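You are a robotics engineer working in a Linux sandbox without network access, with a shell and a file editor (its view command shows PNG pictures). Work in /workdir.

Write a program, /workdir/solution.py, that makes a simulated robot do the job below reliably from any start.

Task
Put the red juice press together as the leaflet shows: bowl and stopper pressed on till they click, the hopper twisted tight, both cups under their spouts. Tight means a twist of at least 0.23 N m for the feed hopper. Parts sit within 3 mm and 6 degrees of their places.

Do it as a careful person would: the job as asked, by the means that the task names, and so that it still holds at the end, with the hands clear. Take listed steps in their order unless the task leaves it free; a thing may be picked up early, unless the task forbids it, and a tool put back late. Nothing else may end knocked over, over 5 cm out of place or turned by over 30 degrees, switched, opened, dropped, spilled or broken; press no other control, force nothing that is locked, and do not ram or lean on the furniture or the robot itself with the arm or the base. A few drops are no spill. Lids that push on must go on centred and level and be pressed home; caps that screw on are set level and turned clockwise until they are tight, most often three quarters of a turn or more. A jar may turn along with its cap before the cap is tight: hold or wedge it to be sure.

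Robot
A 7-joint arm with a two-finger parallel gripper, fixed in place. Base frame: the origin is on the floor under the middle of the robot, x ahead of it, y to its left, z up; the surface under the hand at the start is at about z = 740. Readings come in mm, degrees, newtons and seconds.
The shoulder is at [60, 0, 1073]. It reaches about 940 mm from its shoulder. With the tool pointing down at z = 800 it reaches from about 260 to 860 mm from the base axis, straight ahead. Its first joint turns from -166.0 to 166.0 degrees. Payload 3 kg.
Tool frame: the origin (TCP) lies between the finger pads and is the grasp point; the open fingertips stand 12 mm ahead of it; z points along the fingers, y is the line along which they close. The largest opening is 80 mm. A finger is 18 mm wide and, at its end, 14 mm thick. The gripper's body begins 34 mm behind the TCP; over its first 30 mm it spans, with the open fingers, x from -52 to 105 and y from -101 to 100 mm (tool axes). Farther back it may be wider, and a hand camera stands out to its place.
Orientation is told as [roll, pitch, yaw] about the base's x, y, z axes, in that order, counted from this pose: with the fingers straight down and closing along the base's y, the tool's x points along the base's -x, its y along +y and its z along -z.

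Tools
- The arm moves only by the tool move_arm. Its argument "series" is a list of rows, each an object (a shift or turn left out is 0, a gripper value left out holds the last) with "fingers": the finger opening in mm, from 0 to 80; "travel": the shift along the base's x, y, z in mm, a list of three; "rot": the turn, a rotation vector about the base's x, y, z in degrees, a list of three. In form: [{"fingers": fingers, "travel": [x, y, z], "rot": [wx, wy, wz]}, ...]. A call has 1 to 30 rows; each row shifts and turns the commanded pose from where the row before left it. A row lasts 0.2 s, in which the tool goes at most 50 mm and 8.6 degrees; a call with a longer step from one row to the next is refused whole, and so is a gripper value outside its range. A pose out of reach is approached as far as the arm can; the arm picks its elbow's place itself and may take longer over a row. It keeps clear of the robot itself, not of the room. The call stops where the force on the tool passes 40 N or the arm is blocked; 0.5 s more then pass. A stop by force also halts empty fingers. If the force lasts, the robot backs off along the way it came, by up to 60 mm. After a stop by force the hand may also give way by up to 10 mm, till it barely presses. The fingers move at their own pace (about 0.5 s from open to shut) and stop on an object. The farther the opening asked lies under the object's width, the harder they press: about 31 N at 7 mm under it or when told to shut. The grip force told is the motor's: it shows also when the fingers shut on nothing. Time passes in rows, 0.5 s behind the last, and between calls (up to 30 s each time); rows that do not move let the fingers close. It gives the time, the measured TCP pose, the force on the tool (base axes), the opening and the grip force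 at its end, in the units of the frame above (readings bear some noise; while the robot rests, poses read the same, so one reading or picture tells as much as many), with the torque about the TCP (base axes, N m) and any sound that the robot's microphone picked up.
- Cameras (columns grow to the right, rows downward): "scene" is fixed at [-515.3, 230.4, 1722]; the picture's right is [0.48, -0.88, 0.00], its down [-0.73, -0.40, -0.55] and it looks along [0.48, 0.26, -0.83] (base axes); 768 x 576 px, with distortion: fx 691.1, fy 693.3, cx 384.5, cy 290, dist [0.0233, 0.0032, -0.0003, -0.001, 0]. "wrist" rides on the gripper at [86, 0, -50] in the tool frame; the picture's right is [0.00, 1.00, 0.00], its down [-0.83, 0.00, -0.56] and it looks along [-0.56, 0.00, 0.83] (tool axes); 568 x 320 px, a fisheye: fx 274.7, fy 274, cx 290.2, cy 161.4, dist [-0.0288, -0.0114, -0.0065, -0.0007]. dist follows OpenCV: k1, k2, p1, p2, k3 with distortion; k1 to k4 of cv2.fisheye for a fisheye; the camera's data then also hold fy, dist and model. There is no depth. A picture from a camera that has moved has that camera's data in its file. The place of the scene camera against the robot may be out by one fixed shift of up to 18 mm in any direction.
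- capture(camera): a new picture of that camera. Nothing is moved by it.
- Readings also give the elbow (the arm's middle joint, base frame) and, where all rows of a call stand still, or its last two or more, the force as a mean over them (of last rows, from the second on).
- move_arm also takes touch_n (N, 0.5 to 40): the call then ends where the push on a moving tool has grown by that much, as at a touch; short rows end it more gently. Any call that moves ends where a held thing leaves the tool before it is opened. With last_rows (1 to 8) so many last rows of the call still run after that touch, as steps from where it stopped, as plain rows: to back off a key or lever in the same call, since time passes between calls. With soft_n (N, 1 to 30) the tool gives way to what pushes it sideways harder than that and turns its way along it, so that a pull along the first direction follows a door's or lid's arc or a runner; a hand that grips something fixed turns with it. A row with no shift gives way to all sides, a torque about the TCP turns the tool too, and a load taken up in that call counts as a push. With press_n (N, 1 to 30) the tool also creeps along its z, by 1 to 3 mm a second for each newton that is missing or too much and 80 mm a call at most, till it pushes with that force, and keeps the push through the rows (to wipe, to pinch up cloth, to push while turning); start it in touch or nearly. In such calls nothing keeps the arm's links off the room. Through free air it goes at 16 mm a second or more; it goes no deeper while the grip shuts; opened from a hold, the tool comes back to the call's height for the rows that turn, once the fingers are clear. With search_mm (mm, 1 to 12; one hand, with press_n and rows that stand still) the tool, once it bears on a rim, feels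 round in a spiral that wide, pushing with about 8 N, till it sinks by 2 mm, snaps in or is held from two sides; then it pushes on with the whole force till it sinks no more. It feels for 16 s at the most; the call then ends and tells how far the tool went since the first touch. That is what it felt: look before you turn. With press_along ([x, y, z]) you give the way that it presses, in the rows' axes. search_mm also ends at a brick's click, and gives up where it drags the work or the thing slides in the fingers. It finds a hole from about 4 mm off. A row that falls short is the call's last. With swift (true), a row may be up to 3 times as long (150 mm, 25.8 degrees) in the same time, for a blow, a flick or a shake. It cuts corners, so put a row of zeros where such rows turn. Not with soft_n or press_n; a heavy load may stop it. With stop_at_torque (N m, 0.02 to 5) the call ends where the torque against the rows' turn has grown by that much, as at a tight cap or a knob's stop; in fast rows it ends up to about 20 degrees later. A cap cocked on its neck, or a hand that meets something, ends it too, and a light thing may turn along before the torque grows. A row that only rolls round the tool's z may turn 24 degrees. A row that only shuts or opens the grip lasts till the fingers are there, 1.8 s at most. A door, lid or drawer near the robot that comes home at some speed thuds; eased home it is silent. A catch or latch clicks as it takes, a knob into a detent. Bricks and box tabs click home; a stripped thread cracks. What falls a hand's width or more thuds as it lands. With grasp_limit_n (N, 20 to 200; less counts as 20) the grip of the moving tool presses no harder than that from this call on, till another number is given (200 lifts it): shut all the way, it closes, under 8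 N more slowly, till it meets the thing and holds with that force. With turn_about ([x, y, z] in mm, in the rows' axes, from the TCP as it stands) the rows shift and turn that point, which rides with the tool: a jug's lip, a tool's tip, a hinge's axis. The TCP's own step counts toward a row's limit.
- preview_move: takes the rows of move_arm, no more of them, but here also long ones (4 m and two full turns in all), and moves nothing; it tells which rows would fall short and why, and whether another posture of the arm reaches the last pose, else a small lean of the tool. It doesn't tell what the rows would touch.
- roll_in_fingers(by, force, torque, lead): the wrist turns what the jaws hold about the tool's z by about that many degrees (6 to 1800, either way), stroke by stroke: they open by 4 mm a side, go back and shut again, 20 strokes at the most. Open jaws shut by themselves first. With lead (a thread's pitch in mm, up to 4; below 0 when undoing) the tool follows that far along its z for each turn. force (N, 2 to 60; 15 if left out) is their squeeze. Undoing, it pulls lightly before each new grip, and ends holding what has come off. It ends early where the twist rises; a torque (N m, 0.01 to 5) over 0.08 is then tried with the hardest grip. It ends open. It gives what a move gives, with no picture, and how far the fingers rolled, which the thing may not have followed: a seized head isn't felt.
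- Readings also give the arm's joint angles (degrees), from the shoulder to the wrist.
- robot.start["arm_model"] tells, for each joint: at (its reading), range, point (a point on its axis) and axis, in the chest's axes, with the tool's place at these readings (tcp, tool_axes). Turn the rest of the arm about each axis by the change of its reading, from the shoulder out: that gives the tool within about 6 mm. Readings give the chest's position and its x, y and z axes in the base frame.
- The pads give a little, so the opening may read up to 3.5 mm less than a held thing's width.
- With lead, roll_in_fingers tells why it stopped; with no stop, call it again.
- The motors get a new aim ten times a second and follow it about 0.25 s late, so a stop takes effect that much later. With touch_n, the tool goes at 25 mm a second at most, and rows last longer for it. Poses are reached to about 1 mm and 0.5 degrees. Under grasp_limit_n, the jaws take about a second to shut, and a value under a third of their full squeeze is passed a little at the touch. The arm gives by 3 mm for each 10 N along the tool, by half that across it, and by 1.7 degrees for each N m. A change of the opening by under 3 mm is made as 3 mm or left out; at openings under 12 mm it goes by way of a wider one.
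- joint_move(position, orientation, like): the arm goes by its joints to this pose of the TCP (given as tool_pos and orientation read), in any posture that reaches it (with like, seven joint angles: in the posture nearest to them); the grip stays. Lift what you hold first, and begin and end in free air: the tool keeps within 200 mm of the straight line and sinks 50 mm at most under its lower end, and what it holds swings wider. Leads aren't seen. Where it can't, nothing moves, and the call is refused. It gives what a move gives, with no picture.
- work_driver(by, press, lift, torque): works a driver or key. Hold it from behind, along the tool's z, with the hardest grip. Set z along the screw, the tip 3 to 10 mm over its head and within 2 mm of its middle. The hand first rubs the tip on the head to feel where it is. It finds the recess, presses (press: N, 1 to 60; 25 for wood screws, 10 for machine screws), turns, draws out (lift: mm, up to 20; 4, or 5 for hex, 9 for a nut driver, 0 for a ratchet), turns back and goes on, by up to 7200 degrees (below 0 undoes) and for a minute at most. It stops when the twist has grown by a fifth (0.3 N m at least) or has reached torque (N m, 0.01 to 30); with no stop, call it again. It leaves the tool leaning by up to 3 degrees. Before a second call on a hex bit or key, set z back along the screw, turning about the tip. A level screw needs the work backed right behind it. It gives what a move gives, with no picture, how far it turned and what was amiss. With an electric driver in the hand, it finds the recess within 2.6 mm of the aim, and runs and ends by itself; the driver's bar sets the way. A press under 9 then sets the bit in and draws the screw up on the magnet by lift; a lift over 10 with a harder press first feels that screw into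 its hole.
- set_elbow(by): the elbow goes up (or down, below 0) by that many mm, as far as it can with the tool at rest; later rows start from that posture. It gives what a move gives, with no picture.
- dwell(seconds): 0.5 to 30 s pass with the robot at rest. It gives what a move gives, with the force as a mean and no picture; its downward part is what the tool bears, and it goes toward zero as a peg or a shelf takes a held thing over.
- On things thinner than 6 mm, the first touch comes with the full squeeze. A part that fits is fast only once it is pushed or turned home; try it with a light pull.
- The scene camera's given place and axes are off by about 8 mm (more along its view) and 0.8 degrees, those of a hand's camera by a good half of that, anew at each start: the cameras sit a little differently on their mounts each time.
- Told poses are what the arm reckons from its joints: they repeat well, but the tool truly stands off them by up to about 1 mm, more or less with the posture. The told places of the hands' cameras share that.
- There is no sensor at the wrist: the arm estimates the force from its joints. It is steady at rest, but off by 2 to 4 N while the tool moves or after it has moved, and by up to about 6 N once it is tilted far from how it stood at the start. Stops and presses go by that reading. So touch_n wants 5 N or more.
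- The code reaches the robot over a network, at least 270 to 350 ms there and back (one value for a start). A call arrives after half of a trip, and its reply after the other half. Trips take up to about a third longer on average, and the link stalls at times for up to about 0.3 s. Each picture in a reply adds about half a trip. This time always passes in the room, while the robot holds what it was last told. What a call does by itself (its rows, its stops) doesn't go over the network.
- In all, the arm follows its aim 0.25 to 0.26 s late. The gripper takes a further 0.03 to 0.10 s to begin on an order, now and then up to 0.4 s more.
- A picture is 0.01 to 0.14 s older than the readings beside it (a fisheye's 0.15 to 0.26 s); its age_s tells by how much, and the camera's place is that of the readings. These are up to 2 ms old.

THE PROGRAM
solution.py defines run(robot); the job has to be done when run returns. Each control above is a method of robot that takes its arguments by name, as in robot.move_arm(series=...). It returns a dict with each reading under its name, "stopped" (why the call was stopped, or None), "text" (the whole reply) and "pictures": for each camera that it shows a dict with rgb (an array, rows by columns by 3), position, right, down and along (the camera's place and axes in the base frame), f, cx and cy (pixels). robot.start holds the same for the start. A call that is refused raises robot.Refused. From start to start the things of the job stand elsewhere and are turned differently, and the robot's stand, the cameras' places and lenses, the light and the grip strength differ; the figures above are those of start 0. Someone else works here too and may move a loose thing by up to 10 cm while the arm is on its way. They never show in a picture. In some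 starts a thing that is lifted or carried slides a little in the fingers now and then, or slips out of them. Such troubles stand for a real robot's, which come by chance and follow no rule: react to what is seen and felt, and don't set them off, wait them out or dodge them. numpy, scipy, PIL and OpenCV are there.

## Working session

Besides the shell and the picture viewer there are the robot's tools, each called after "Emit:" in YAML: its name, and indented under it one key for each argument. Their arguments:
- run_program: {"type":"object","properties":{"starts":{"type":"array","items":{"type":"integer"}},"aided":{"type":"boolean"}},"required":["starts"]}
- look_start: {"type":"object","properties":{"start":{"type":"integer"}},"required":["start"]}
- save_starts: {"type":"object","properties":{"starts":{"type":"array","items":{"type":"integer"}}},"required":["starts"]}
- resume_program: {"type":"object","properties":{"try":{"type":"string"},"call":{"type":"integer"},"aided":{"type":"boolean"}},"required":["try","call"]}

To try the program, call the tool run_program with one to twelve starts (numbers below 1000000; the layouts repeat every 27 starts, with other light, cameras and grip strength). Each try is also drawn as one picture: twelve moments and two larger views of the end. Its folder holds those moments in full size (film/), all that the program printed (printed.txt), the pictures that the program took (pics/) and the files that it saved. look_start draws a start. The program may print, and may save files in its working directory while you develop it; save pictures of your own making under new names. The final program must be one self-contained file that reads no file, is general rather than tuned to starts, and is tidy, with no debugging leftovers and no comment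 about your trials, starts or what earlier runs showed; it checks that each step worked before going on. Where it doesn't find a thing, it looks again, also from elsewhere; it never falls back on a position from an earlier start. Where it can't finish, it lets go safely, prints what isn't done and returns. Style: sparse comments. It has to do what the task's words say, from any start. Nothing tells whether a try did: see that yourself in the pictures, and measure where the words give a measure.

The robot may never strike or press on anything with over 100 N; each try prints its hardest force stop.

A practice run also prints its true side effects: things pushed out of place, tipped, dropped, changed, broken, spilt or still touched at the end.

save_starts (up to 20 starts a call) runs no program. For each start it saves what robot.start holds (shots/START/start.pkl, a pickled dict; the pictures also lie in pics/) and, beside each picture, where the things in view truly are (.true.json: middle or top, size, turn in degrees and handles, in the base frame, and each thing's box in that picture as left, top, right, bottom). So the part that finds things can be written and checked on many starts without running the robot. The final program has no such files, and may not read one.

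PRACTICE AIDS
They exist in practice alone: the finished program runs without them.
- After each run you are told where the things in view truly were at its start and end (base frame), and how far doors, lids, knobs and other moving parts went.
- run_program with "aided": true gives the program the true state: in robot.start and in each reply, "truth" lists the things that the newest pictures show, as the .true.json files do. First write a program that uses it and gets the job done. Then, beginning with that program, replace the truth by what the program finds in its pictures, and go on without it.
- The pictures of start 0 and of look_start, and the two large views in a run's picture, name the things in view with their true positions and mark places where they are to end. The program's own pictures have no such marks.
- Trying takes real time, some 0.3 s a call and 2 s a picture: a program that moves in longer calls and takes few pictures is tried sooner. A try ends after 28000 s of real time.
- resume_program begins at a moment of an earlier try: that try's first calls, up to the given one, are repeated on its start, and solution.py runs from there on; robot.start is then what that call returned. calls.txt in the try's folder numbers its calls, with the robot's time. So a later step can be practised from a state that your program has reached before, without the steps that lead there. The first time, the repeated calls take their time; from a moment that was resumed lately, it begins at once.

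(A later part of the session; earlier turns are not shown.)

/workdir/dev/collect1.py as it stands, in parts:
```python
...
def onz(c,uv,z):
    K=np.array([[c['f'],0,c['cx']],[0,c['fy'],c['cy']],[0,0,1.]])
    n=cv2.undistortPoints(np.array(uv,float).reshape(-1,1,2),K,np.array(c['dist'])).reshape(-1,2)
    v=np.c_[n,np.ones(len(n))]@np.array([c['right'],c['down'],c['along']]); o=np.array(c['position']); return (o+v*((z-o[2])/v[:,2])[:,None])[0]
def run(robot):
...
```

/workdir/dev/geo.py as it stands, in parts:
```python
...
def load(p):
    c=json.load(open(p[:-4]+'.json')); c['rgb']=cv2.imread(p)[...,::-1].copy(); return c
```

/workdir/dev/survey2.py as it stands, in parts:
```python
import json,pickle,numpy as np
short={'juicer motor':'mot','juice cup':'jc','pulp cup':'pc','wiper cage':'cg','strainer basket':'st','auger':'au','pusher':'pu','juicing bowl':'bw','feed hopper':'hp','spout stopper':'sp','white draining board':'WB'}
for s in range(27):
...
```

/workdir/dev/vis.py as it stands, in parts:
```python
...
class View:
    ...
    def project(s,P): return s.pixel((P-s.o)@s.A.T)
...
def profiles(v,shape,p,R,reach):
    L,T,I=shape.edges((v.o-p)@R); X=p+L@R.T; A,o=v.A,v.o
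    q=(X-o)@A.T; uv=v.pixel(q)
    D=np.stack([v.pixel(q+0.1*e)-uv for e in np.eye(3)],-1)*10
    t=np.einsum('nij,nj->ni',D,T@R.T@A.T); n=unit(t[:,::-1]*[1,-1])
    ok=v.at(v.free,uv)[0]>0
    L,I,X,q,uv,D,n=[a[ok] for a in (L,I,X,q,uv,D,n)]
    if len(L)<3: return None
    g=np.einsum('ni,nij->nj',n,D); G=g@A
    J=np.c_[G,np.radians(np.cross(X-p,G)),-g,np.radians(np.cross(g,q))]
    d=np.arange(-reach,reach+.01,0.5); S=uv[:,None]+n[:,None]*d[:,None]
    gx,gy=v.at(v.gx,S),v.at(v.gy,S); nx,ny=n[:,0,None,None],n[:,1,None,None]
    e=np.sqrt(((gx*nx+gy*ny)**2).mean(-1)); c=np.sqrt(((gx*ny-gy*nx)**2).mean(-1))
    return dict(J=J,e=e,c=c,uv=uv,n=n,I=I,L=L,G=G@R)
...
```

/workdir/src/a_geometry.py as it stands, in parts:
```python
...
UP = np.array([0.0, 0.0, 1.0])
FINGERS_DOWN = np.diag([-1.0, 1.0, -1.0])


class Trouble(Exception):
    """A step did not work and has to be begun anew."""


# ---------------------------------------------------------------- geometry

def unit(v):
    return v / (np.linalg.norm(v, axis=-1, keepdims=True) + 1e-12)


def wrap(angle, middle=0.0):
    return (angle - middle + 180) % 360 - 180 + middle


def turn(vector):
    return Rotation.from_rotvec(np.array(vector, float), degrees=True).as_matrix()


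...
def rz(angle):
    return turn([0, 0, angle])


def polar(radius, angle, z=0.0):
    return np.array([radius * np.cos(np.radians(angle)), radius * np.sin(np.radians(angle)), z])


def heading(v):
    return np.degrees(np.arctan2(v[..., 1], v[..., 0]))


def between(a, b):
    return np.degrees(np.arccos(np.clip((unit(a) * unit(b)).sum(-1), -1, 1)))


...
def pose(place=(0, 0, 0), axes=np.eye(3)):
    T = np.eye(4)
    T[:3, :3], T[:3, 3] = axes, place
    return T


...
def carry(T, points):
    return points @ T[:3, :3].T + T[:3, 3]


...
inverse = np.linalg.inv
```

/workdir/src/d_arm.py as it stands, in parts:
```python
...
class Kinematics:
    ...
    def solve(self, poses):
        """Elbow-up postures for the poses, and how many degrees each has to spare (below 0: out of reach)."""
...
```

```bash
cd /workdir; cat > src/b_shapes.py <<'E'


# ---------------------------------------------------------------- shapes

class Shape:
    """A body of lathes (outline in r and z, axis place) and boxes (middle, half size, turn)."""

    def __init__(self, lathes=(), boxes=(), paint=(), clear=False, step=2.5):
        self.lathes = [(np.array(outline, float), np.array([*at, 0.0])) for outline, at in lathes]
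        self.boxes = [(np.array(middle, float), np.array(half, float), turn(by)) for middle, half, by in boxes]
        self.clear, self.step, self.fields, self.cones, self.known = clear, step, [], [], {}
        edges, skin = [], []
        for outline, at in self.lathes:
            inside = np.zeros((760, 400), np.uint8)
            cv2.fillPoly(inside, [np.int32((np.where(outline[:, :1] > 0, outline, outline - [5, 0]) + [0, 30]) * 32)], 1, shift=3)
            self.fields.append((cv2.distanceTransform(1 - inside, cv2.DIST_L2, 5) - cv2.distanceTransform(inside, cv2.DIST_L2, 5)) / 4)
            for before, here, after in zip(np.roll(outline, 1, 0), outline, np.roll(outline, -1, 0)):
                if here[0] > 0 and between(here - before, after - here) > 28:
                    points = circle(*here, step)
                    edges.append(np.c_[at + points, unit(np.cross(UP, points))])
                if after[1] > here[1] + 1 and min(here[0], after[0]) > 0:
                    self.cones.append((*here, *after, at))
                skin += [at + circle(r, z, 7) for r, z in np.linspace(here, after, 2 + int(np.hypot(*(after - here)) / 9))[1:]]
        for middle, half, R in self.boxes:
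            for axis in range(3):
                for signs in ((1, 1), (1, -1), (-1, 1), (-1, -1)):
                    along = np.arange(1.5 - half[axis], half[axis] - 1, step)
                    points = np.roll(np.c_[along, np.tile(signs * np.roll(half, -axis)[1:], (len(along), 1))], axis, 1)
                    edges.append(np.c_[middle + points @ R.T, np.tile(R[:, axis], (len(along), 1))])
            skin.append(middle + box_skin(-half, half, max(8, step)) @ R.T)
        self.edges, self.skin = np.vstack(edges), np.vstack(skin)
        self.spots = np.vstack([np.c_[points, np.tile(colour, (len(points), 1))] for colour, points in paint])
        self.middle = np.array([0, 0, (self.skin[:, 2].min() + self.skin[:, 2].max()) / 2])
        self.size = np.linalg.norm(self.skin - self.middle, axis=1).max()

    def distance(self, points, opaque=False):
        """Signed distance to the surface."""
        nearest = np.full(points.shape[:-1], 1e3)
        for (_, at), field in list(zip(self.lathes, self.fields))[int(opaque and self.clear):]:
            r, z = np.hypot(points[..., 0] - at[0], points[..., 1] - at[1]) * 4, (points[..., 2] + 30) * 4
            column, row = np.minimum(r, 399), np.clip(z, 0, 759)
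            value = field[(row + 0.5).astype(int), (column + 0.5).astype(int)] + np.hypot(r - column, z - row) / 5
            nearest = np.minimum(nearest, value)
        for middle, half, R in self.boxes:
            out = np.abs((points - middle) @ R) - half
            nearest = np.minimum(nearest, np.linalg.norm(np.maximum(out, 0), axis=-1) + np.minimum(out.max(-1), 0))
        return nearest

    def hides(self, points, eye):
        steps = np.r_[0.8:12:1.2, 12:min(2 * self.size, 140):2.5]
        return (self.distance(points[:, None] + unit(eye - points)[:, None] * steps[:, None], True) < -0.45).any(1)

    def outline(self, eye, every=1):
        """Points and tangents of the edges and silhouettes that are seen from eye."""
        edges = [self.edges]
        for r0, z0, r1, z1, at in self.cones:
            e = eye - at
            cosine = (r0 + (r1 - r0) * (e[2] - z0) / (z1 - z0)) / (np.hypot(e[0], e[1]) + 1e-9)
            if abs(cosine) < 1:
                count = int(np.hypot(r1 - r0, z1 - z0) / self.step) + 1
                for angle in heading(e) + np.degrees(np.arccos(cosine)) * np.array([-1, 1]):
                    low, high = polar(r0, angle, z0), polar(r1, angle, z1)
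                    points = at + low + (np.arange(count)[:, None] + 0.5) / count * (high - low)
                    edges.append(np.c_[points, np.tile(unit(high - low), (count, 1))])
        edges = np.vstack(edges)[::every]
        edges = edges[~self.hides(edges[:, :3], eye)]
        return edges[:, :3], edges[:, 3:]

    def template(self, eye):
        """A thinned outline and the coloured spots in sight, kept for like viewpoints."""
        is_round = not self.boxes
        side = heading(eye) if is_round else 0.0
        key = (round(between(eye - self.middle, UP) / 6), round(np.log(np.linalg.norm(eye - self.middle)) * 4),
               0 if is_round else round(heading(eye) / 10))
        if key not in self.known:
            seen_from = eye @ rz(side)
            spots = self.spots[~self.hides(self.spots[:, :3], seen_from)]
            self.known[key] = *self.outline(seen_from, max(2, len(self.edges) // 260)), spots[:, :3], spots[:, 3:]
        points, tangents, spots, colours = self.known[key]
        R = rz(side).T
        return points @ R, tangents @ R, spots @ R, colours


def circle(radius, z, step):
    angles = np.linspace(0, 2 * np.pi, int(max(12, 2 * np.pi * radius / step)), endpoint=False)
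    return np.c_[radius * np.cos(angles), radius * np.sin(angles), z + 0 * angles]


def box_skin(low, high, step):
    ticks = [np.linspace(a, b, 2 + int((b - a) / step)) for a, b in zip(low, high)]
    points = np.stack(np.meshgrid(*ticks), -1).reshape(-1, 3)
    return points[((points == low) | (points == high)).any(1)]


def lathe(*outline, at=(0, 0)):
    return outline, at


def ring(inner, outer, low, high, at=(0, 0)):
    return lathe((outer, low), (outer, high), (inner, high), (inner, low), at=at)


def bands(*rings, at=(0, 0)):
    return np.vstack([circle(r, z, max(r / 2, 1)) for r, z in rings]) + [*at, 0]


def spoke(radius, angle, z, half):
    return polar(radius, angle, z), half, (0, 0, angle)

E
cat > dev/shapes0.py <<'E'
N=(0,0,0)
GREEN_RING, GREY_RING, SOCKET = (-68, -82), (68, -82), polar(79, -130)[:2]
CUP = lathe((0, 0), (25.7, 0), (28.5, 72), (25.4, 72), (23, 3), (0, 3))
def cid(k): return (k,0,0)
SHAPES = {
 'motor': Shape([lathe((0, 8), (67, 8), (63, 70), (55.5, 98), (0, 98)), lathe((0, 98), (11, 98), (11, 100), (5.5, 100), (5.5, 128), (0, 128)),
                 ring(27, 31.8, 14, 19, GREEN_RING), ring(27, 31.8, 14, 19, GREY_RING)], [((0, -27, 5), (111.6, 99.6, 3), N)],
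                [(cid(0), bands((66, 25), (64, 55), (59.5, 84))), (cid(1), bands((29.4, 19), at=GREEN_RING)), (cid(2), bands((29.4, 19), at=GREY_RING)),(cid(3), bands((15, 8), at=GREY_RING)),(cid(4), bands((35, 98)))]),
 'pulp cup': Shape([CUP], paint=[(cid(0), bands((26.5, 18), (27.7, 52))),(cid(1), bands((24.7, 52),(10,3)))]),
 'juice cup': Shape([CUP], paint=[(cid(0), bands((26.5, 18), (27.7, 52)))], clear=True),
 'wiper cage': Shape([ring(46.3, 51, 57.5, 68), ring(46.3, 51, 0, 6)], [spoke(48.5, a, 31.5, (1.5, 5.5, 26)) for a in (0, 90, 180, 270)],
                 [(cid(0), bands((48.6, 68), (48.6, 6))), (cid(1), np.array([polar(r,a,z) for r in (47,50) for a in (0,180) for z in (20,32,44)]))]),
 'strainer basket': Shape([lathe((12.5, 0), (32.5, 0), (33, 4), (43, 64), (45.2, 64), (45.2, 74), (39, 74), (39, 64), (30, 7), (12.5, 7))], paint=[(cid(0), bands((42,74),(45.2,69))),(cid(1), bands((36,20),(40,45))),(cid(2), bands((33,25),(37,50),(22,7)))]),
 'auger': Shape([lathe((0, 0), (22, 0), (27.5, 15), (27.5, 30), (20, 45), (12, 56), (6.8, 56), (6.8, 72), (0, 72))], paint=[(cid(0), bands((27.5,22),(23.5,38),(16,50.5),(14,0)))]),
 'pusher': Shape([lathe((0, 0), (19.3, 0), (19.3, 57.5), (29.3, 57.5), (29.3, 61), (13.6, 61), (13.6, 80), (0, 80))], paint=[(cid(0), bands((22,61),(7,80))),(cid(1), bands((19.3,15),(19.3,40)))]),
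 'spout stopper': Shape([lathe((0, 0), (5.7, 0), (5.7, 7), (9.3, 7), (9.3, 22), (0, 22))], paint=[(cid(0), bands((4,22),(9.3,14)))], step=1.0),
 'feed hopper': Shape([lathe((60, 0), (60, 14), (24.2, 14), (24.2, 66), (28.5, 74), (25, 74), (20, 66), (20, 9), (56, 9), (56, 0))], paint=[(cid(0), bands((50,14),(35,14),(24.2,40),(20,50)))]),
 'juicing bowl': Shape([lathe((11.5, 0), (55.5, 0), (55.5, 82), (52.3, 82), (52.3, 4), (11.5, 4)), ring(6, 9, 16, 25, SOCKET)], [spoke(73, -130, 9.5, (19, 10, 6.5)), spoke(73, -50, 10, (19, 11, 6))],
      [(cid(0), bands((55.5,25),(55.5,60))),(cid(1), np.vstack([bands((7.5,25),at=SOCKET),[polar(62,-130,16),polar(66,-130,16),polar(92,-130,10)]])),(cid(2),np.array([polar(r,-50,16) for r in (64,74,84)]))], clear=True),
}
E
cat > dev/colours.py <<'E'
import glob,pickle,sys
exec(open('src/a_geometry.py').read()+open('src/b_shapes.py').read()+open('dev/shapes0.py').read())
sys.path.insert(0,'dev'); import geo
np.set_printoptions(suppress=True,precision=2,linewidth=200)
def tpose(t):
    R=rz(t['yaw']); c=np.array(t['centre']); off={'juicer motor':[0,27,0],'juicing bowl':[0,11,0]}.get(t['name'],[0,0,0])
    c=c+R@off; c[2]=t['foot_top_z'][0]; return pose(c,R)
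D={}
for f in sorted(glob.glob('runs/01[56]*/log.pkl')):
    log,st=pickle.load(open(f,'rb')); per={}
    wood=[]
    for tag,c,truth,_,_ in log:
        if c['model']!='fisheye': continue
        L=np.log(cv2.GaussianBlur(c['rgb'].astype(np.float32),(0,0),.7)+12); F=np.dstack([L[...,0]-L[...,1],L[...,2]-L[...,1],L.mean(2)])
        med=np.median(F[40:240,60:500,2]); hi=np.percentile(F[40:240,60:500,2],85)
        wood.append(np.r_[np.median(F[308:318,95:115].reshape(-1,3),0),hi])
        for t in truth:
            n=t['name'].replace('juicer motor','motor')
            if n not in SHAPES or t['tilt']>1: continue
            T=tpose(t); s=SHAPES[n]; eye=carry(inverse(T),np.array(c['position'])); sp=s.spots[~s.hides(s.spots[:,:3],eye)]
            uv=geo.project(c,carry(T,sp[:,:3])).round().astype(int); ok=(uv[:,0]>30)&(uv[:,0]<538)&(uv[:,1]>3)&(uv[:,1]<240)
            for k in np.unique(sp[ok,3]):
                m=ok&(sp[:,3]==k); per.setdefault((n,int(k)),[]).append(F[uv[m,1],uv[m,0]]-[0,0,hi])
    wood=np.array(wood); ref=np.median(np.vstack(per[('motor',4)]),0)
    print(f[5:16],'finger',np.median(wood,0),'sd',wood.std(0),'top',ref, 'plate',np.median(np.vstack(per[('motor',3)]),0))
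    for k,v in per.items(): D.setdefault(k,[]).append(np.vstack(v)-[ref[0],ref[1],0])
for k,v in sorted(D.items()):
    a=np.vstack(v); print(k,'med',np.median(a,0),'lo',np.percentile(a,15,0),'hi',np.percentile(a,85,0),'between starts',np.std([np.median(x,0) for x in v],0))
E
python3 dev/colours.py
```

```text
015_start27 finger [ 0.13 -0.18  4.67  4.98] sd [0.03 0.04 0.13 0.1 ] top [ 0.11 -0.14 -0.04] plate [ 0.09 -0.08 -0.95]
015_start29 finger [ 0.17 -0.23  4.95  5.08] sd [0.04 0.06 0.13 0.12] top [ 0.14 -0.16 -0.21] plate [ 0.12 -0.11 -0.94]
016_start28 finger [ 0.17 -0.2   4.74  4.93] sd [0.02 0.02 0.15 0.1 ] top [ 0.17 -0.18 -0.18] plate [ 0.15 -0.13 -1.25]
016_start30 finger [ 0.19 -0.24  4.7   4.89] sd [0.03 0.03 0.1  0.09] top [ 0.17 -0.19 -0.2 ] plate [ 0.15 -0.13 -0.9 ]
016_start31 finger [ 0.15 -0.2   4.83  4.92] sd [0.04 0.04 0.14 0.1 ] top [ 0.15 -0.18 -0.15] plate [ 0.13 -0.12 -0.92]
016_start32 finger [ 0.11 -0.17  4.72  4.98] sd [0.02 0.02 0.09 0.08] top [ 0.11 -0.14 -0.16] plate [ 0.09 -0.08 -0.92]
016_start33 finger [ 0.12 -0.19  4.6   4.91] sd [0.03 0.04 0.09 0.07] top [ 0.11 -0.15 -0.12] plate [ 0.09 -0.1  -0.89]
016_start34 finger [ 0.13 -0.21  4.76  4.94] sd [0.04 0.04 0.13 0.08] top [ 0.14 -0.19 -0.23] plate [ 0.12 -0.13 -0.91]
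016_start35 finger [ 0.12 -0.17  4.66  4.93] sd [0.03 0.03 0.06 0.12] top [ 0.12 -0.14 -0.15] plate [ 0.1  -0.09 -1.09]
016_start37 finger [ 0.16 -0.23  4.8   5.  ] sd [0.01 0.02 0.19 0.12] top [ 0.14 -0.2  -0.22] plate [ 0.11 -0.13 -0.98]
016_start38 finger [ 0.1  -0.1   4.59  5.04] sd [0.03 0.03 0.06 0.07] top [ 0.1  -0.08 -0.13] plate [ 0.08 -0.03 -1.02]
016_start42 finger [ 0.18 -0.23  4.77  5.  ] sd [0.02 0.03 0.23 0.1 ] top [ 0.15 -0.17 -0.21] plate [ 0.12 -0.1  -0.94]
016_start43 finger [ 0.17 -0.23  4.87  4.88] sd [0.03 0.05 0.14 0.1 ] top [ 0.12 -0.18 -0.17] plate [ 0.1  -0.11 -0.9 ]
016_start44 finger [ 0.09 -0.11  4.76  4.94] sd [0.03 0.04 0.11 0.11] top [ 0.1  -0.1  -0.16] plate [ 0.09 -0.05 -1.01]
('auger', 0) med [ 0.18 -0.12 -1.07] lo [ 0.05 -0.21 -1.32] hi [ 0.27 -0.03 -0.58] between starts [0.02 0.02 0.04]
('feed hopper', 0) med [-0.02  0.04 -1.23] lo [-0.03  0.   -1.6 ] hi [ 0.01  0.06 -0.97] between starts [0.   0.01 0.06]
('juice cup', 0) med [-0.33 -0.28 -0.34] lo [-0.39 -0.41 -0.51] hi [-0.19 -0.13 -0.14] between starts [0.02 0.03 0.05]
('juicing bowl', 0) med [-0.15  0.04 -0.46] lo [-0.26 -0.04 -0.68] hi [-0.01  0.06 -0.32] between starts [0.04 0.01 0.04]
('juicing bowl', 1) med [-0.4  -0.54 -0.63] lo [-0.45 -0.74 -0.99] hi [-0.15 -0.05 -0.39] between starts [0.11 0.22 0.12]
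('juicing bowl', 2) med [-0.04  0.05 -0.22] lo [-0.08  0.03 -0.52] hi [-0.03  0.06 -0.02] between starts [0.03 0.03 0.16]
('motor', 0) med [ 0.61 -0.09 -1.06] lo [ 0.1  -0.17 -1.4 ] hi [ 0.97  0.02 -0.71] between starts [0.08 0.02 0.05]
('motor', 1) med [-0.29 -0.42 -0.89] lo [-0.36 -0.57 -1.28] hi [-0.08 -0.12 -0.54] between starts [0.06 0.1  0.14]
('motor', 2) med [-0.02  0.05 -0.7 ] lo [-0.04  0.02 -1.12] hi [ 0.    0.07 -0.28] between starts [0.01 0.01 0.17]
('motor', 3) med [-0.02  0.06 -0.95] lo [-0.03  0.03 -1.24] hi [-0.    0.07 -0.76] between starts [0.   0.01 0.09]
('motor', 4) med [ 0.    0.   -0.18] lo [-0.02 -0.02 -0.31] hi [0.02 0.02 0.14] between starts [0.   0.   0.05]
('pulp cup', 0) med [ 0.   -0.   -0.69] lo [-0.02 -0.04 -0.91] hi [ 0.02  0.03 -0.34] between starts [0.01 0.01 0.05]
('pulp cup', 1) med [-0.03  0.05 -0.93] lo [-0.05  0.01 -1.43] hi [-0.01  0.08 -0.47] between starts [0.   0.01 0.26]
('pusher', 0) med [-0.01  0.    0.05] lo [-0.02 -0.04 -0.24] hi [0.02 0.03 0.3 ] between starts [0.01 0.02 0.1 ]
('pusher', 1) med [ 0.02 -0.03 -0.4 ] lo [-0.   -0.06 -0.68] hi [ 0.04 -0.   -0.1 ] between starts [0.01 0.01 0.1 ]
('spout stopper', 0) med [ 0.73 -0.06 -0.47] lo [-0.09 -0.12 -0.9 ] hi [ 0.95  0.01 -0.22] between starts [0.22 0.03 0.16]
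('strainer basket', 0) med [ 0.23 -0.15 -0.82] lo [ 0.09 -0.22 -1.19] hi [ 0.29 -0.06 -0.34] between starts [0.02 0.02 0.09]
('strainer basket', 1) med [-0.   -0.01 -0.28] lo [-0.01 -0.04 -0.5 ] hi [ 0.03  0.01 -0.1 ] between starts [0.   0.01 0.07]
('strainer basket', 2) med [ 0.16 -0.06 -1.  ] lo [ 0.09 -0.13 -1.25] hi [ 0.25  0.   -0.78] between starts [0.03 0.02 0.13]
('wiper cage', 0) med [-0.03 -0.01 -0.11] lo [-0.19 -0.08 -0.42] hi [0.04 0.02 0.14] between starts [0.04 0.01 0.07]
('wiper cage', 1) med [-0.02 -0.04 -0.24] lo [-0.11 -0.07 -0.48] hi [ 0.02 -0.   -0.01] between starts [0.02 0.01 0.1 ]
```

```bash
cd /workdir; cat > src/b2_models.py <<'E'

# Colours are log red/green, log blue/green and log brightness.
RED, GREEN, LIME, BROWN = (0.8, -0.09, -0.8), (-0.42, -0.6, -0.7), (-0.32, -0.3, -0.33), (0.22, -0.14, -0.95)
WHITE, PALE, GREY, BLACK, SMOKE = (0, 0, 0), (0.01, -0.02, -0.35), (-0.01, 0.02, -0.75), (-0.02, 0.04, -1.3), (-0.12, 0.03, -0.5)
GREEN_RING, GREY_RING, SOCKET = (-68, -82), (68, -82), polar(79, -130)[:2]
CUP = lathe((0, 0), (25.7, 0), (28.5, 72), (25.4, 72), (23, 3), (0, 3))

MOTOR = Shape([lathe((0, 8), (67, 8), (63, 70), (55.5, 98), (0, 98)),
               lathe((0, 98), (11, 98), (11, 100), (5.5, 100), (5.5, 128), (0, 128)),
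               ring(27, 31.8, 14, 19, GREEN_RING), ring(27, 31.8, 14, 19, GREY_RING)],
              [((0, -27, 5), (111.6, 99.6, 3), (0, 0, 0))],
              [(RED, bands((65, 40), (59.5, 84))), (GREEN, bands((29.4, 19), at=GREEN_RING)),
               (GREY, bands((29.4, 19), at=GREY_RING))])
LEAFLET = Shape(boxes=[((0, -14, 133), (210, 1, 151), (-28, 0, 0))], step=8,
                paint=[(WHITE, np.array([(x, 0.53 * z - 87, z) for x in (-204, 204) for z in range(15, 260, 20)], float))])
JUICE_CUP = Shape([CUP], paint=[(LIME, bands((26.5, 18), (27.7, 52)))], clear=True)
PULP_CUP = Shape([CUP], paint=[(GREY, bands((26.5, 18), (27.7, 52), (24.7, 52), (12, 0)))])
BOWL = Shape([lathe((11.5, 0), (55.5, 0), (55.5, 82), (52.3, 82), (52.3, 4), (11.5, 4)), ring(6, 9, 16, 25, SOCKET)],
             [spoke(73, -130, 9.5, (19, 10, 6.5)), spoke(73, -50, 10, (19, 11, 6))],
             [(SMOKE, bands((55.5, 45))),
              (GREEN, np.vstack([bands((7.5, 25), at=SOCKET), [polar(r, -130, z) for r in (62, 67, 89) for z in (3, 16)]]))],
             clear=True)
CAGE = Shape([ring(46.3, 51, 57.5, 68), ring(46.3, 51, 0, 6)], paint=[(WHITE, bands((48.6, 68), (48.6, 6), (48.6, 0), (51, 63)))])
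STRAINER = Shape([lathe((12.5, 0), (32.5, 0), (43, 64), (45.2, 64), (45.2, 74), (39, 74), (39, 64), (30, 7), (12.5, 7))],
                 paint=[(BROWN, bands((42, 74), (45.2, 69), (22, 7), (22, 0))), (PALE, bands((35.8, 20), (39.9, 45)))])
AUGER = Shape([lathe((0, 0), (22, 0), (27.5, 15), (27.5, 30), (20, 45), (12, 56), (6.8, 56), (6.8, 72), (0, 72))],
              paint=[(BROWN, bands((27.5, 22), (23.5, 38), (16, 50.5), (14, 0)))])
HOPPER = Shape([lathe((60, 0), (60, 14), (24.2, 14), (24.2, 66), (28.5, 74), (25, 74), (20, 66), (20, 9), (56, 9), (56, 0))],
               paint=[(BLACK, bands((50, 14), (35, 14), (24.2, 40), (20, 50), (40, 9)))])
PUSHER = Shape([lathe((0, 0), (19.3, 0), (19.3, 57.5), (29.3, 57.5), (29.3, 61), (13.6, 61), (13.6, 80), (0, 80))],
               paint=[(WHITE, bands((22, 61), (7, 80))), (PALE, bands((19.3, 15), (19.3, 40)))])
STOPPER = Shape([lathe((0, 0), (5.7, 0), (5.7, 7), (9.3, 7), (9.3, 22), (0, 22))],
                paint=[((0.85, -0.09, -0.5), bands((3, 22), (9.3, 14)))], step=1.0)
E
cat > src/c_vision.py <<'E'


# ---------------------------------------------------------------- vision

class View:
    """A wrist picture. The mount holds the camera's true offset, as a shift and a turn in its own axes."""

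    def __init__(self, picture, mount, opening=80.0):
        self.lens, self.mount, self.maps = picture, mount, {}
        u, _, v = np.linalg.svd(np.array([picture['right'], picture['down'], picture['along']], float))
        self.told_axes, self.told_place = u @ v, np.array(picture['position'], float)
        smooth = cv2.GaussianBlur(picture['rgb'].astype(np.float32), (0, 0), 0.7)
        self.gx, self.gy = (cv2.Scharr(np.log(smooth + 25), -1, *order) / 32 for order in ((1, 0), (0, 1)))
        red, green, blue = cv2.split(np.log(smooth + 12))
        light = (red + green + blue) / 3
        self.colour = cv2.merge([red - green - 0.13, blue - green + 0.16, light - np.percentile(light[40:240, 60:500], 85)])
        height, width = light.shape
        self.free = np.zeros((height, width), np.uint8)
        cv2.circle(self.free, (width // 2, height // 2), int(0.48 * width), 1, -1)
        self.free[[0, 1, -2, -1]] = 0
        for side in (-1, 1):
            for low, high in FINGER:
                corners = box_skin(low, high, 50) * [1, side, 1] + [0, side * opening / 2, 0]
                self.block(self.pixel((corners - CAMERA_PLACE - mount[:3] @ CAMERA_AXES) @ CAMERA_AXES.T @ turn(mount[3:])), self.free)

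    @property
    def place(self):
        return self.told_place + self.mount[:3] @ self.told_axes

    @property
    def axes(self):
        return turn(self.mount[3:]).T @ self.told_axes

    def pixel(self, q):
        lens, k = self.lens, self.lens['dist']
        r = np.hypot(q[..., 0], q[..., 1]) + 1e-9
        t = np.minimum(np.arctan2(r, q[..., 2]), 1.4)
        scale = t * np.polyval([k[3], k[2], k[1], k[0], 1], t * t) / r
        return q[..., :2] * scale[..., None] * [lens['f'], lens['fy']] + [lens['cx'], lens['cy']]

    def project(self, points):
        return self.pixel((points - self.place) @ self.axes.T)

    def slopes(self, points):
        """Camera coordinates, pixels, and how the pixels change with the camera coordinates."""
        q = (points - self.place) @ self.axes.T
        uv = self.pixel(q)
        return q, uv, np.stack([self.pixel(q + 0.1 * e) - uv for e in np.eye(3)], -1) * 10

    @staticmethod
    def block(uv, mask):
        hull = cv2.convexHull(np.int32(np.round(uv)))
        cv2.fillConvexPoly(mask, hull, 0)
        cv2.polylines(mask, [hull], True, 0, 3)

    @staticmethod
    def sample(image, uv):
        uv = uv.astype(np.float32).reshape(-1, uv.shape[-2], 2)
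        return cv2.remap(image, uv[..., 0], uv[..., 1], cv2.INTER_LINEAR)

    def edge_maps(self, slack):
        """Edge strength over its surroundings for eight directions, spread by slack pixels."""
        if slack not in self.maps:
            layers = []
            for angle in np.arange(8) * np.pi / 8:
                across, along = (np.sqrt(((self.gx * np.cos(a) + self.gy * np.sin(a)) ** 2).mean(2)) for a in (angle, angle + np.pi / 2))
                strength = np.float32(np.maximum(across - along, 0) ** 2)
                strength = cv2.dilate(strength / (strength + 0.018 ** 2), np.ones((2 * slack - 1,) * 2))
                layers.append(cv2.GaussianBlur(strength, (0, 0), 0.6 * slack) - 0.7 * cv2.blur(strength, (27, 27)))
            self.maps[slack] = np.float32(layers) * self.free
        return self.maps[slack]


def likeness(seen, colours):
    tolerance = 0.06 + 0.3 * np.hypot(colours[:, 0], colours[:, 1])
    miss = (seen - colours) / np.c_[tolerance, tolerance, np.full(len(colours), 0.4)]
    return np.exp(-0.5 * (miss ** 2).sum(-1))


def scan(shape, T, shifts, views, slack):
    """How well the shape matches, in edges and colour, at the pose T moved by each of the shifts."""
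    sums = np.zeros((4, len(shifts)))
    for view in views:
        middle = view.project(carry(T, shape.middle))
        if np.hypot(*(middle - [view.lens['cx'], view.lens['cy']])) > 300:
            continue
        points, tangents, spots, colours = shape.template(carry(inverse(T), view.place))
        q, uv, D = view.slopes(carry(T, np.vstack([points, spots])))
        moved = np.rint(uv + np.einsum('nij,sj->sni', D, shifts @ view.axes.T, optimize=True)).astype(int)
        column, row = np.clip(moved[..., 0], 0, view.free.shape[1] - 1), np.clip(moved[..., 1], 0, view.free.shape[0] - 1)
        n, free = len(points), view.free[row, column]
        along = np.einsum('nij,nj->ni', D[:n], tangents @ T[:3, :3].T @ view.axes.T)
        layer = np.rint(heading(along) / 22.5 + 4).astype(int) % 8
        weight = (300 / np.linalg.norm(q, axis=1).mean()) ** 2
        sums[0] += weight * view.edge_maps(slack)[layer, row[:, :n], column[:, :n]].mean(1)
        sums[1] += weight * free[:, :n].mean(1)
        if len(spots):
            sums[2] += weight * (likeness(view.colour[row[:, n:], column[:, n:]], colours) * free[:, n:]).mean(1)
            sums[3] += weight * free[:, n:].mean(1)
    return np.maximum(sums[0], 0) / (sums[1] + 0.15) * (0.1 + sums[2] / (sums[3] + 0.15))


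def grid(reach, step):
    ticks = np.arange(-int(reach / step), int(reach / step) + 1) * step
    return np.stack(np.meshgrid(ticks, ticks, [0.0]), -1).reshape(-1, 3)


def edge_profiles(view, shape, T, about, frame, reach):
    """Edge candidates across each outline point, and how the point moves with the pose and the mount."""
    points, tangents = shape.outline(carry(inverse(T), view.place))
    points = carry(T, points)
    q, uv, D = view.slopes(points)
    normal = unit(np.einsum('nij,nj->ni', D, tangents @ T[:3, :3].T @ view.axes.T)[:, ::-1] * [1, -1])
    seen = view.sample(view.free, uv)[0] > 0
    if seen.sum() < 8:
        return None
    points, q, uv, D, normal = (a[seen] for a in (points, q, uv, D, normal))
    g = np.einsum('ni,nij->nj', normal, D)
    G = g @ view.axes
    J = np.c_[G @ frame, np.radians(np.cross(points - about, G)) @ frame, -g, np.radians(np.cross(g, q))]
    offsets = np.arange(-reach - 0.5, reach + 0.6, 0.5)
    line = uv[:, None] + normal[:, None] * offsets[:, None]
    gx, gy, nx, ny = view.sample(view.gx, line), view.sample(view.gy, line), normal[:, :1, None], normal[:, 1:, None]
    across, along = np.sqrt(((gx * nx + gy * ny) ** 2).mean(-1)), np.sqrt(((gx * ny - gy * nx) ** 2).mean(-1))
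    a, b, c = across[:, :-2], across[:, 1:-1], across[:, 2:]
    strength = np.where((b >= a) & (b > c), np.maximum(b - along[:, 1:-1], 0), 0) ** 2
    where = offsets[1:-1] + np.clip(0.25 * (a - c) / (a - 2 * b + c - 1e-9), -0.25, 0.25)
    strength = strength / (strength + 0.018 ** 2)
    best = np.argsort(-strength, axis=1)[:, :reach + 1]
    return J, np.take_along_axis(where, best, 1), np.take_along_axis(strength, best, 1)


def fit(shape, T, views, spread, reaches=(8, 3), about=None, frame=np.eye(3)):
    """Moves the shape onto the edges in the views; returns its pose and the share of its outline that is matched.

    The spread says how far it may shift and turn in the frame's axes; six more numbers free the camera mount.
    """
    spread, random, total, quality = np.array(spread, float) + 1e-4, np.random.default_rng(1), np.zeros(len(spread)), 0.0
    about = carry(T, shape.middle) if about is None else about
    for reach in reaches:
        found = [p for p in (edge_profiles(view, shape, T, about, frame, reach) for view in views) if p]
        if not found:
            return T, 0.0
        J, where, strength = (np.vstack(part) for part in zip(*found))
        J, x = J[:, :len(spread)], np.zeros(len(spread))
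        if reach > 3:
            some, offsets = slice(None, None, len(J) // 500 + 1), np.arange(-reach - 1, reach + 1.1, 0.5)
            sigma = np.minimum(spread, 0.6 * reach / (np.sqrt((J ** 2).mean(0)) + 1e-6))
            samples = random.normal(size=(1200, len(x))) * sigma
            for width in np.geomspace(reach / 4 + 0.5, 0.8, 6):
                table = (strength[some, None] * np.exp(-0.5 * ((where[some, None] - offsets[:, None]) / width) ** 2)).max(2)
                cell = np.clip(np.rint((samples @ J[some].T - offsets[0]) * 2), 0, len(offsets) - 1).astype(int)
                score = table[np.arange(len(table)), cell].mean(1) - 0.002 * (((total + samples) / spread) ** 2).sum(1)
                elite = samples[np.argsort(-score)[:30]]
                x = elite[0]
                samples = elite[random.integers(12, size=1200)] + random.normal(size=(1200, 30)) @ (elite - elite.mean(0)) / 8
                samples[0] = x
        for width in (1.2, 1.2, 1, 1, 1, 0.9, 0.9, 0.8, 0.8, 0.8):
            weights = strength * np.exp(-0.5 * ((where - (J @ x)[:, None]) / width) ** 2)
            best = np.arange(len(J)), weights.argmax(1)
            w, prior = weights[best], 4 / spread ** 2
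            x = np.linalg.solve(J.T @ (J * w[:, None]) + np.diag(prior), J.T @ (w * where[best]) - prior * total)
        spin, quality = turn(frame @ x[3:6]), w.mean()
        T = pose(about + frame @ x[:3] + spin @ (T[:3, 3] - about), spin @ T[:3, :3])
        about, total = about + frame @ x[:3], total + x
        if len(x) > 6:
            views[0].mount += x[6:]
    return T, quality
E
python3 - <<'E'
s=open('/workdir/src/a_geometry.py').read()
if 'CAMERA_PLACE' not in s:
    s=s.replace("FINGERS_DOWN = np.diag([-1.0, 1.0, -1.0])\n","""FINGERS_DOWN = np.diag([-1.0, 1.0, -1.0])

# The hand in tool axes, as boxes from corner to corner; a finger is measured from its pad.
CAMERA_PLACE = np.array([86.0, 0.0, -50.0])
CAMERA_AXES = np.array([[0, 1, 0], [-0.829, 0, -0.559], [-0.559, 0, 0.829]])
FINGER = np.array([((-9, 0, -8), (9, 14, 12)), ((-10, 9, -20), (10, 20, -10)), ((-10.5, 10, -34), (10.5, 25, -20))], float)
PALM = np.array([((-21, -102, -45), (21, 102, -34)), ((-30, -104, -105), (30, 104, -45)), ((-52, -17, -82), (-30, 17, -45)),
                 ((72, -15, -85), (108, 15, -48)), ((30, -8, -110), (72, 8, -72)), ((-45, -88, -150), (45, 45, -105))], float)
""")
    open('/workdir/src/a_geometry.py','w').write(s)
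E
cat > dev/lib.py <<'E'
import glob,pickle,sys,time,os
_src=''.join(open(f).read() for f in sorted(glob.glob('/workdir/src/*.py')))
exec(compile(_src,'solution','exec'))
np.set_printoptions(suppress=True,precision=2,linewidth=200)
NAMES={'juicer motor':MOTOR,'juice cup':JUICE_CUP,'pulp cup':PULP_CUP,'juicing bowl':BOWL,'wiper cage':CAGE,'strainer basket':STRAINER,'auger':AUGER,'feed hopper':HOPPER,'pusher':PUSHER,'spout stopper':STOPPER,'juicer leaflet':LEAFLET}
def tpose(t):
    R=rz(t['yaw']); c=np.array(t['centre']); off={'juicer motor':[0,27,0],'juicing bowl':[0,11,0]}.get(t['name'],[0,0,0])
    c=c+R@off; c[2]=t['foot_top_z'][0]; return pose(c,R)
def loadlog(f,mount=None):
    log,st=pickle.load(open(f,'rb')); mount=np.zeros(6) if mount is None else mount; truth={}
    for l in log: truth.update({t['name']:t for t in l[2]})
    return [(l[0],View(l[1],mount,l[4])) for l in log if l[1]['model']=='fisheye'],truth,mount,st
def draw(v,items,k=2,gain=1.3):
    im=np.clip(v.lens['rgb'][...,::-1]*gain*(0.6+0.4*v.free[...,None]),0,255).astype(np.uint8); im=cv2.resize(im,None,fx=k,fy=k,interpolation=cv2.INTER_CUBIC)
    for sh,T,*col in items:
        p,_=sh.outline(carry(inverse(T),v.place))
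        for u in v.project(carry(T,p)): cv2.circle(im,tuple(int(a) for a in np.round(((u+.5)*k-.5)*8)),6,col[0] if col else (255,0,255),-1,cv2.LINE_AA,3)
    return np.ascontiguousarray(im[::-1,::-1])
def sheet(ims,cols,out='/workdir/dev/a.png'):
    ims=list(ims)
    while len(ims)%cols: ims.append(ims[0]*0)
    cv2.imwrite(out,np.vstack([np.hstack(ims[i:i+cols]) for i in range(0,len(ims),cols)]))
E
cat > dev/t1.py <<'E'
exec(open('/workdir/dev/lib.py').read())
out={}
for f in sorted(glob.glob('runs/01[56]*/log.pkl')):
    V,truth,mount,st=loadlog(f); mv=[v for t,v in V if t=='motor']; av=[v for t,v in V]; Tt=tpose(truth['juicer motor'])
    t0=time.time()
    c=Tt[:3,3]+[40,-50,0]; best=(0,)
    for step,reach,slack,yaws in ((8,110,4,np.arange(0,360,10)),):
        G=grid(reach,step)
        for y in yaws:
            s=scan(MOTOR,pose(c,rz(y)),G,mv,slack); k=s.argmax()
            if s[k]>best[0]: best=(s[k],pose(c+G[k],rz(y)))
    T=best[1]; e0=np.r_[T[:2,3]-Tt[:2,3],wrap(heading(T[:3,0])-heading(Tt[:3,0]))]; t1=time.time()
    T,q0=fit(MOTOR,T,mv,[10,10,2,0,0,6],(16,))
    T,q=fit(MOTOR,T,av,[5,5,1.5,0,0,3,4,4,5,.6,.6,.6],(12,8,5,3,3))
    print(f[5:16],round(best[0],2),e0,'->',T[:3,3]-Tt[:3,3],round(wrap(heading(T[:3,0])-heading(Tt[:3,0])),1),round(q0,2),round(q,2),mount,round(t1-t0,1),round(time.time()-t1,1))
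    out[f]=(mount.copy(),T)
pickle.dump(out,open('dev/mounts.pkl','wb'))
sheet([draw(v,[(MOTOR,T),(LEAFLET,tpose(truth['juicer leaflet']))],k=1.6) for v in av[3:9]],2)
E
python3 dev/t1.py
```

```text
Traceback (most recent call last):
  File "/workdir/dev/t1.py", line 1, in <module>
    exec(open('/workdir/dev/lib.py').read())
    ~~~~^^^^^^^^^^^^^^^^^^^^^^^^^^^^^^^^^^^^
  File "<string>", line 3, in <module>
  File "solution", line 91, in <module>
NameError: name 'lathe' is not defined
```

```bash
cd /workdir/src; mv a_geometry.py 1_geometry.py; mv b_shapes.py 2_shapes.py; mv b2_models.py 3_models.py; mv c_vision.py 4_vision.py; mv d_arm.py 5_arm.py; cd ..; python3 dev/t1.py
```

```text
015_start27 0.14 [ 0. -2.  0.] -> [ 0.27  0.53 -0.9 ] 0.4 0.37 0.74 [-3.25  4.02 -0.96  0.58 -0.2  -0.03] 3.3 1.9
015_start29 0.12 [-8. -2. -1.] -> [-0.56 -0.3   0.32] -0.2 0.25 0.68 [-1.67 -5.91 -0.4   0.51 -0.46  0.13] 2.9 2.2
016_start28 0.13 [ 0. -2.  5.] -> [-0.93  0.49 -2.09] 0.5 0.37 0.71 [1.43 1.2  7.13 0.47 0.35 0.04] 2.7 2.2
016_start30 0.16 [0. 6. 2.] -> [ 0.35  0.16 -0.23] 0.3 0.34 0.7 [-2.19  0.08 -3.14  0.6   0.21  0.26] 2.4 2.1
016_start31 0.12 [ 0. -2. -5.] -> [ 0.31  0.01 -1.71] -0.4 0.35 0.69 [ 2.62  2.58  4.18  0.01  0.06 -0.05] 2.3 2.1
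016_start32 0.12 [ 0. -2. -3.] -> [ 0.37 -0.34 -0.91] 0.2 0.39 0.72 [-2.29  4.93  1.64  0.3   0.37  0.3 ] 2.3 2.0
016_start33 0.13 [ 0. -2. -5.] -> [ 0.11 -0.29 -2.32] 0.3 0.41 0.73 [-0.24 -0.05 -2.65  0.36 -0.19 -0.47] 1.8 1.9
016_start34 0.15 [ 0. -2. -3.] -> [-0.64 -0.41 -1.37] 0.4 0.33 0.72 [ 1.01  3.62  6.44  0.16 -0.12  0.32] 1.8 1.8
016_start35 0.16 [-8.  6.  0.] -> [-0.92 -0.77 -1.52] 0.1 0.37 0.71 [ 2.9  -0.76 -4.23 -0.14 -0.01 -0.27] 1.8 1.9
016_start37 0.12 [ 0. -2.  2.] -> [-0.54 -0.51 -1.57] -0.0 0.37 0.72 [ -1.25   3.03 -11.72   0.09   0.32   0.23] 2.0 2.0
016_start38 0.12 [0. 6. 0.] -> [0.35 0.69 0.23] 0.3 0.43 0.74 [-0.69  2.6  -1.88 -0.45  0.09 -0.01] 1.9 1.9
016_start42 0.13 [ 0. -2. -4.] -> [-0.67  0.13 -0.49] -0.3 0.41 0.74 [-2.54  2.16 -4.17  0.22 -0.18  0.48] 1.9 1.9
016_start43 0.15 [0. 6. 6.] -> [-0.39 -0.35 -1.24] 0.4 0.34 0.73 [-3.25 -2.68 -1.78  0.31  0.11  0.25] 1.8 2.0
016_start44 0.11 [ 0. -2.  4.] -> [ 0.19 -0.22 -0.16] 0.2 0.35 0.71 [ 4.13 -3.73  2.01 -0.13  0.05  0.66] 2.1 1.8
```

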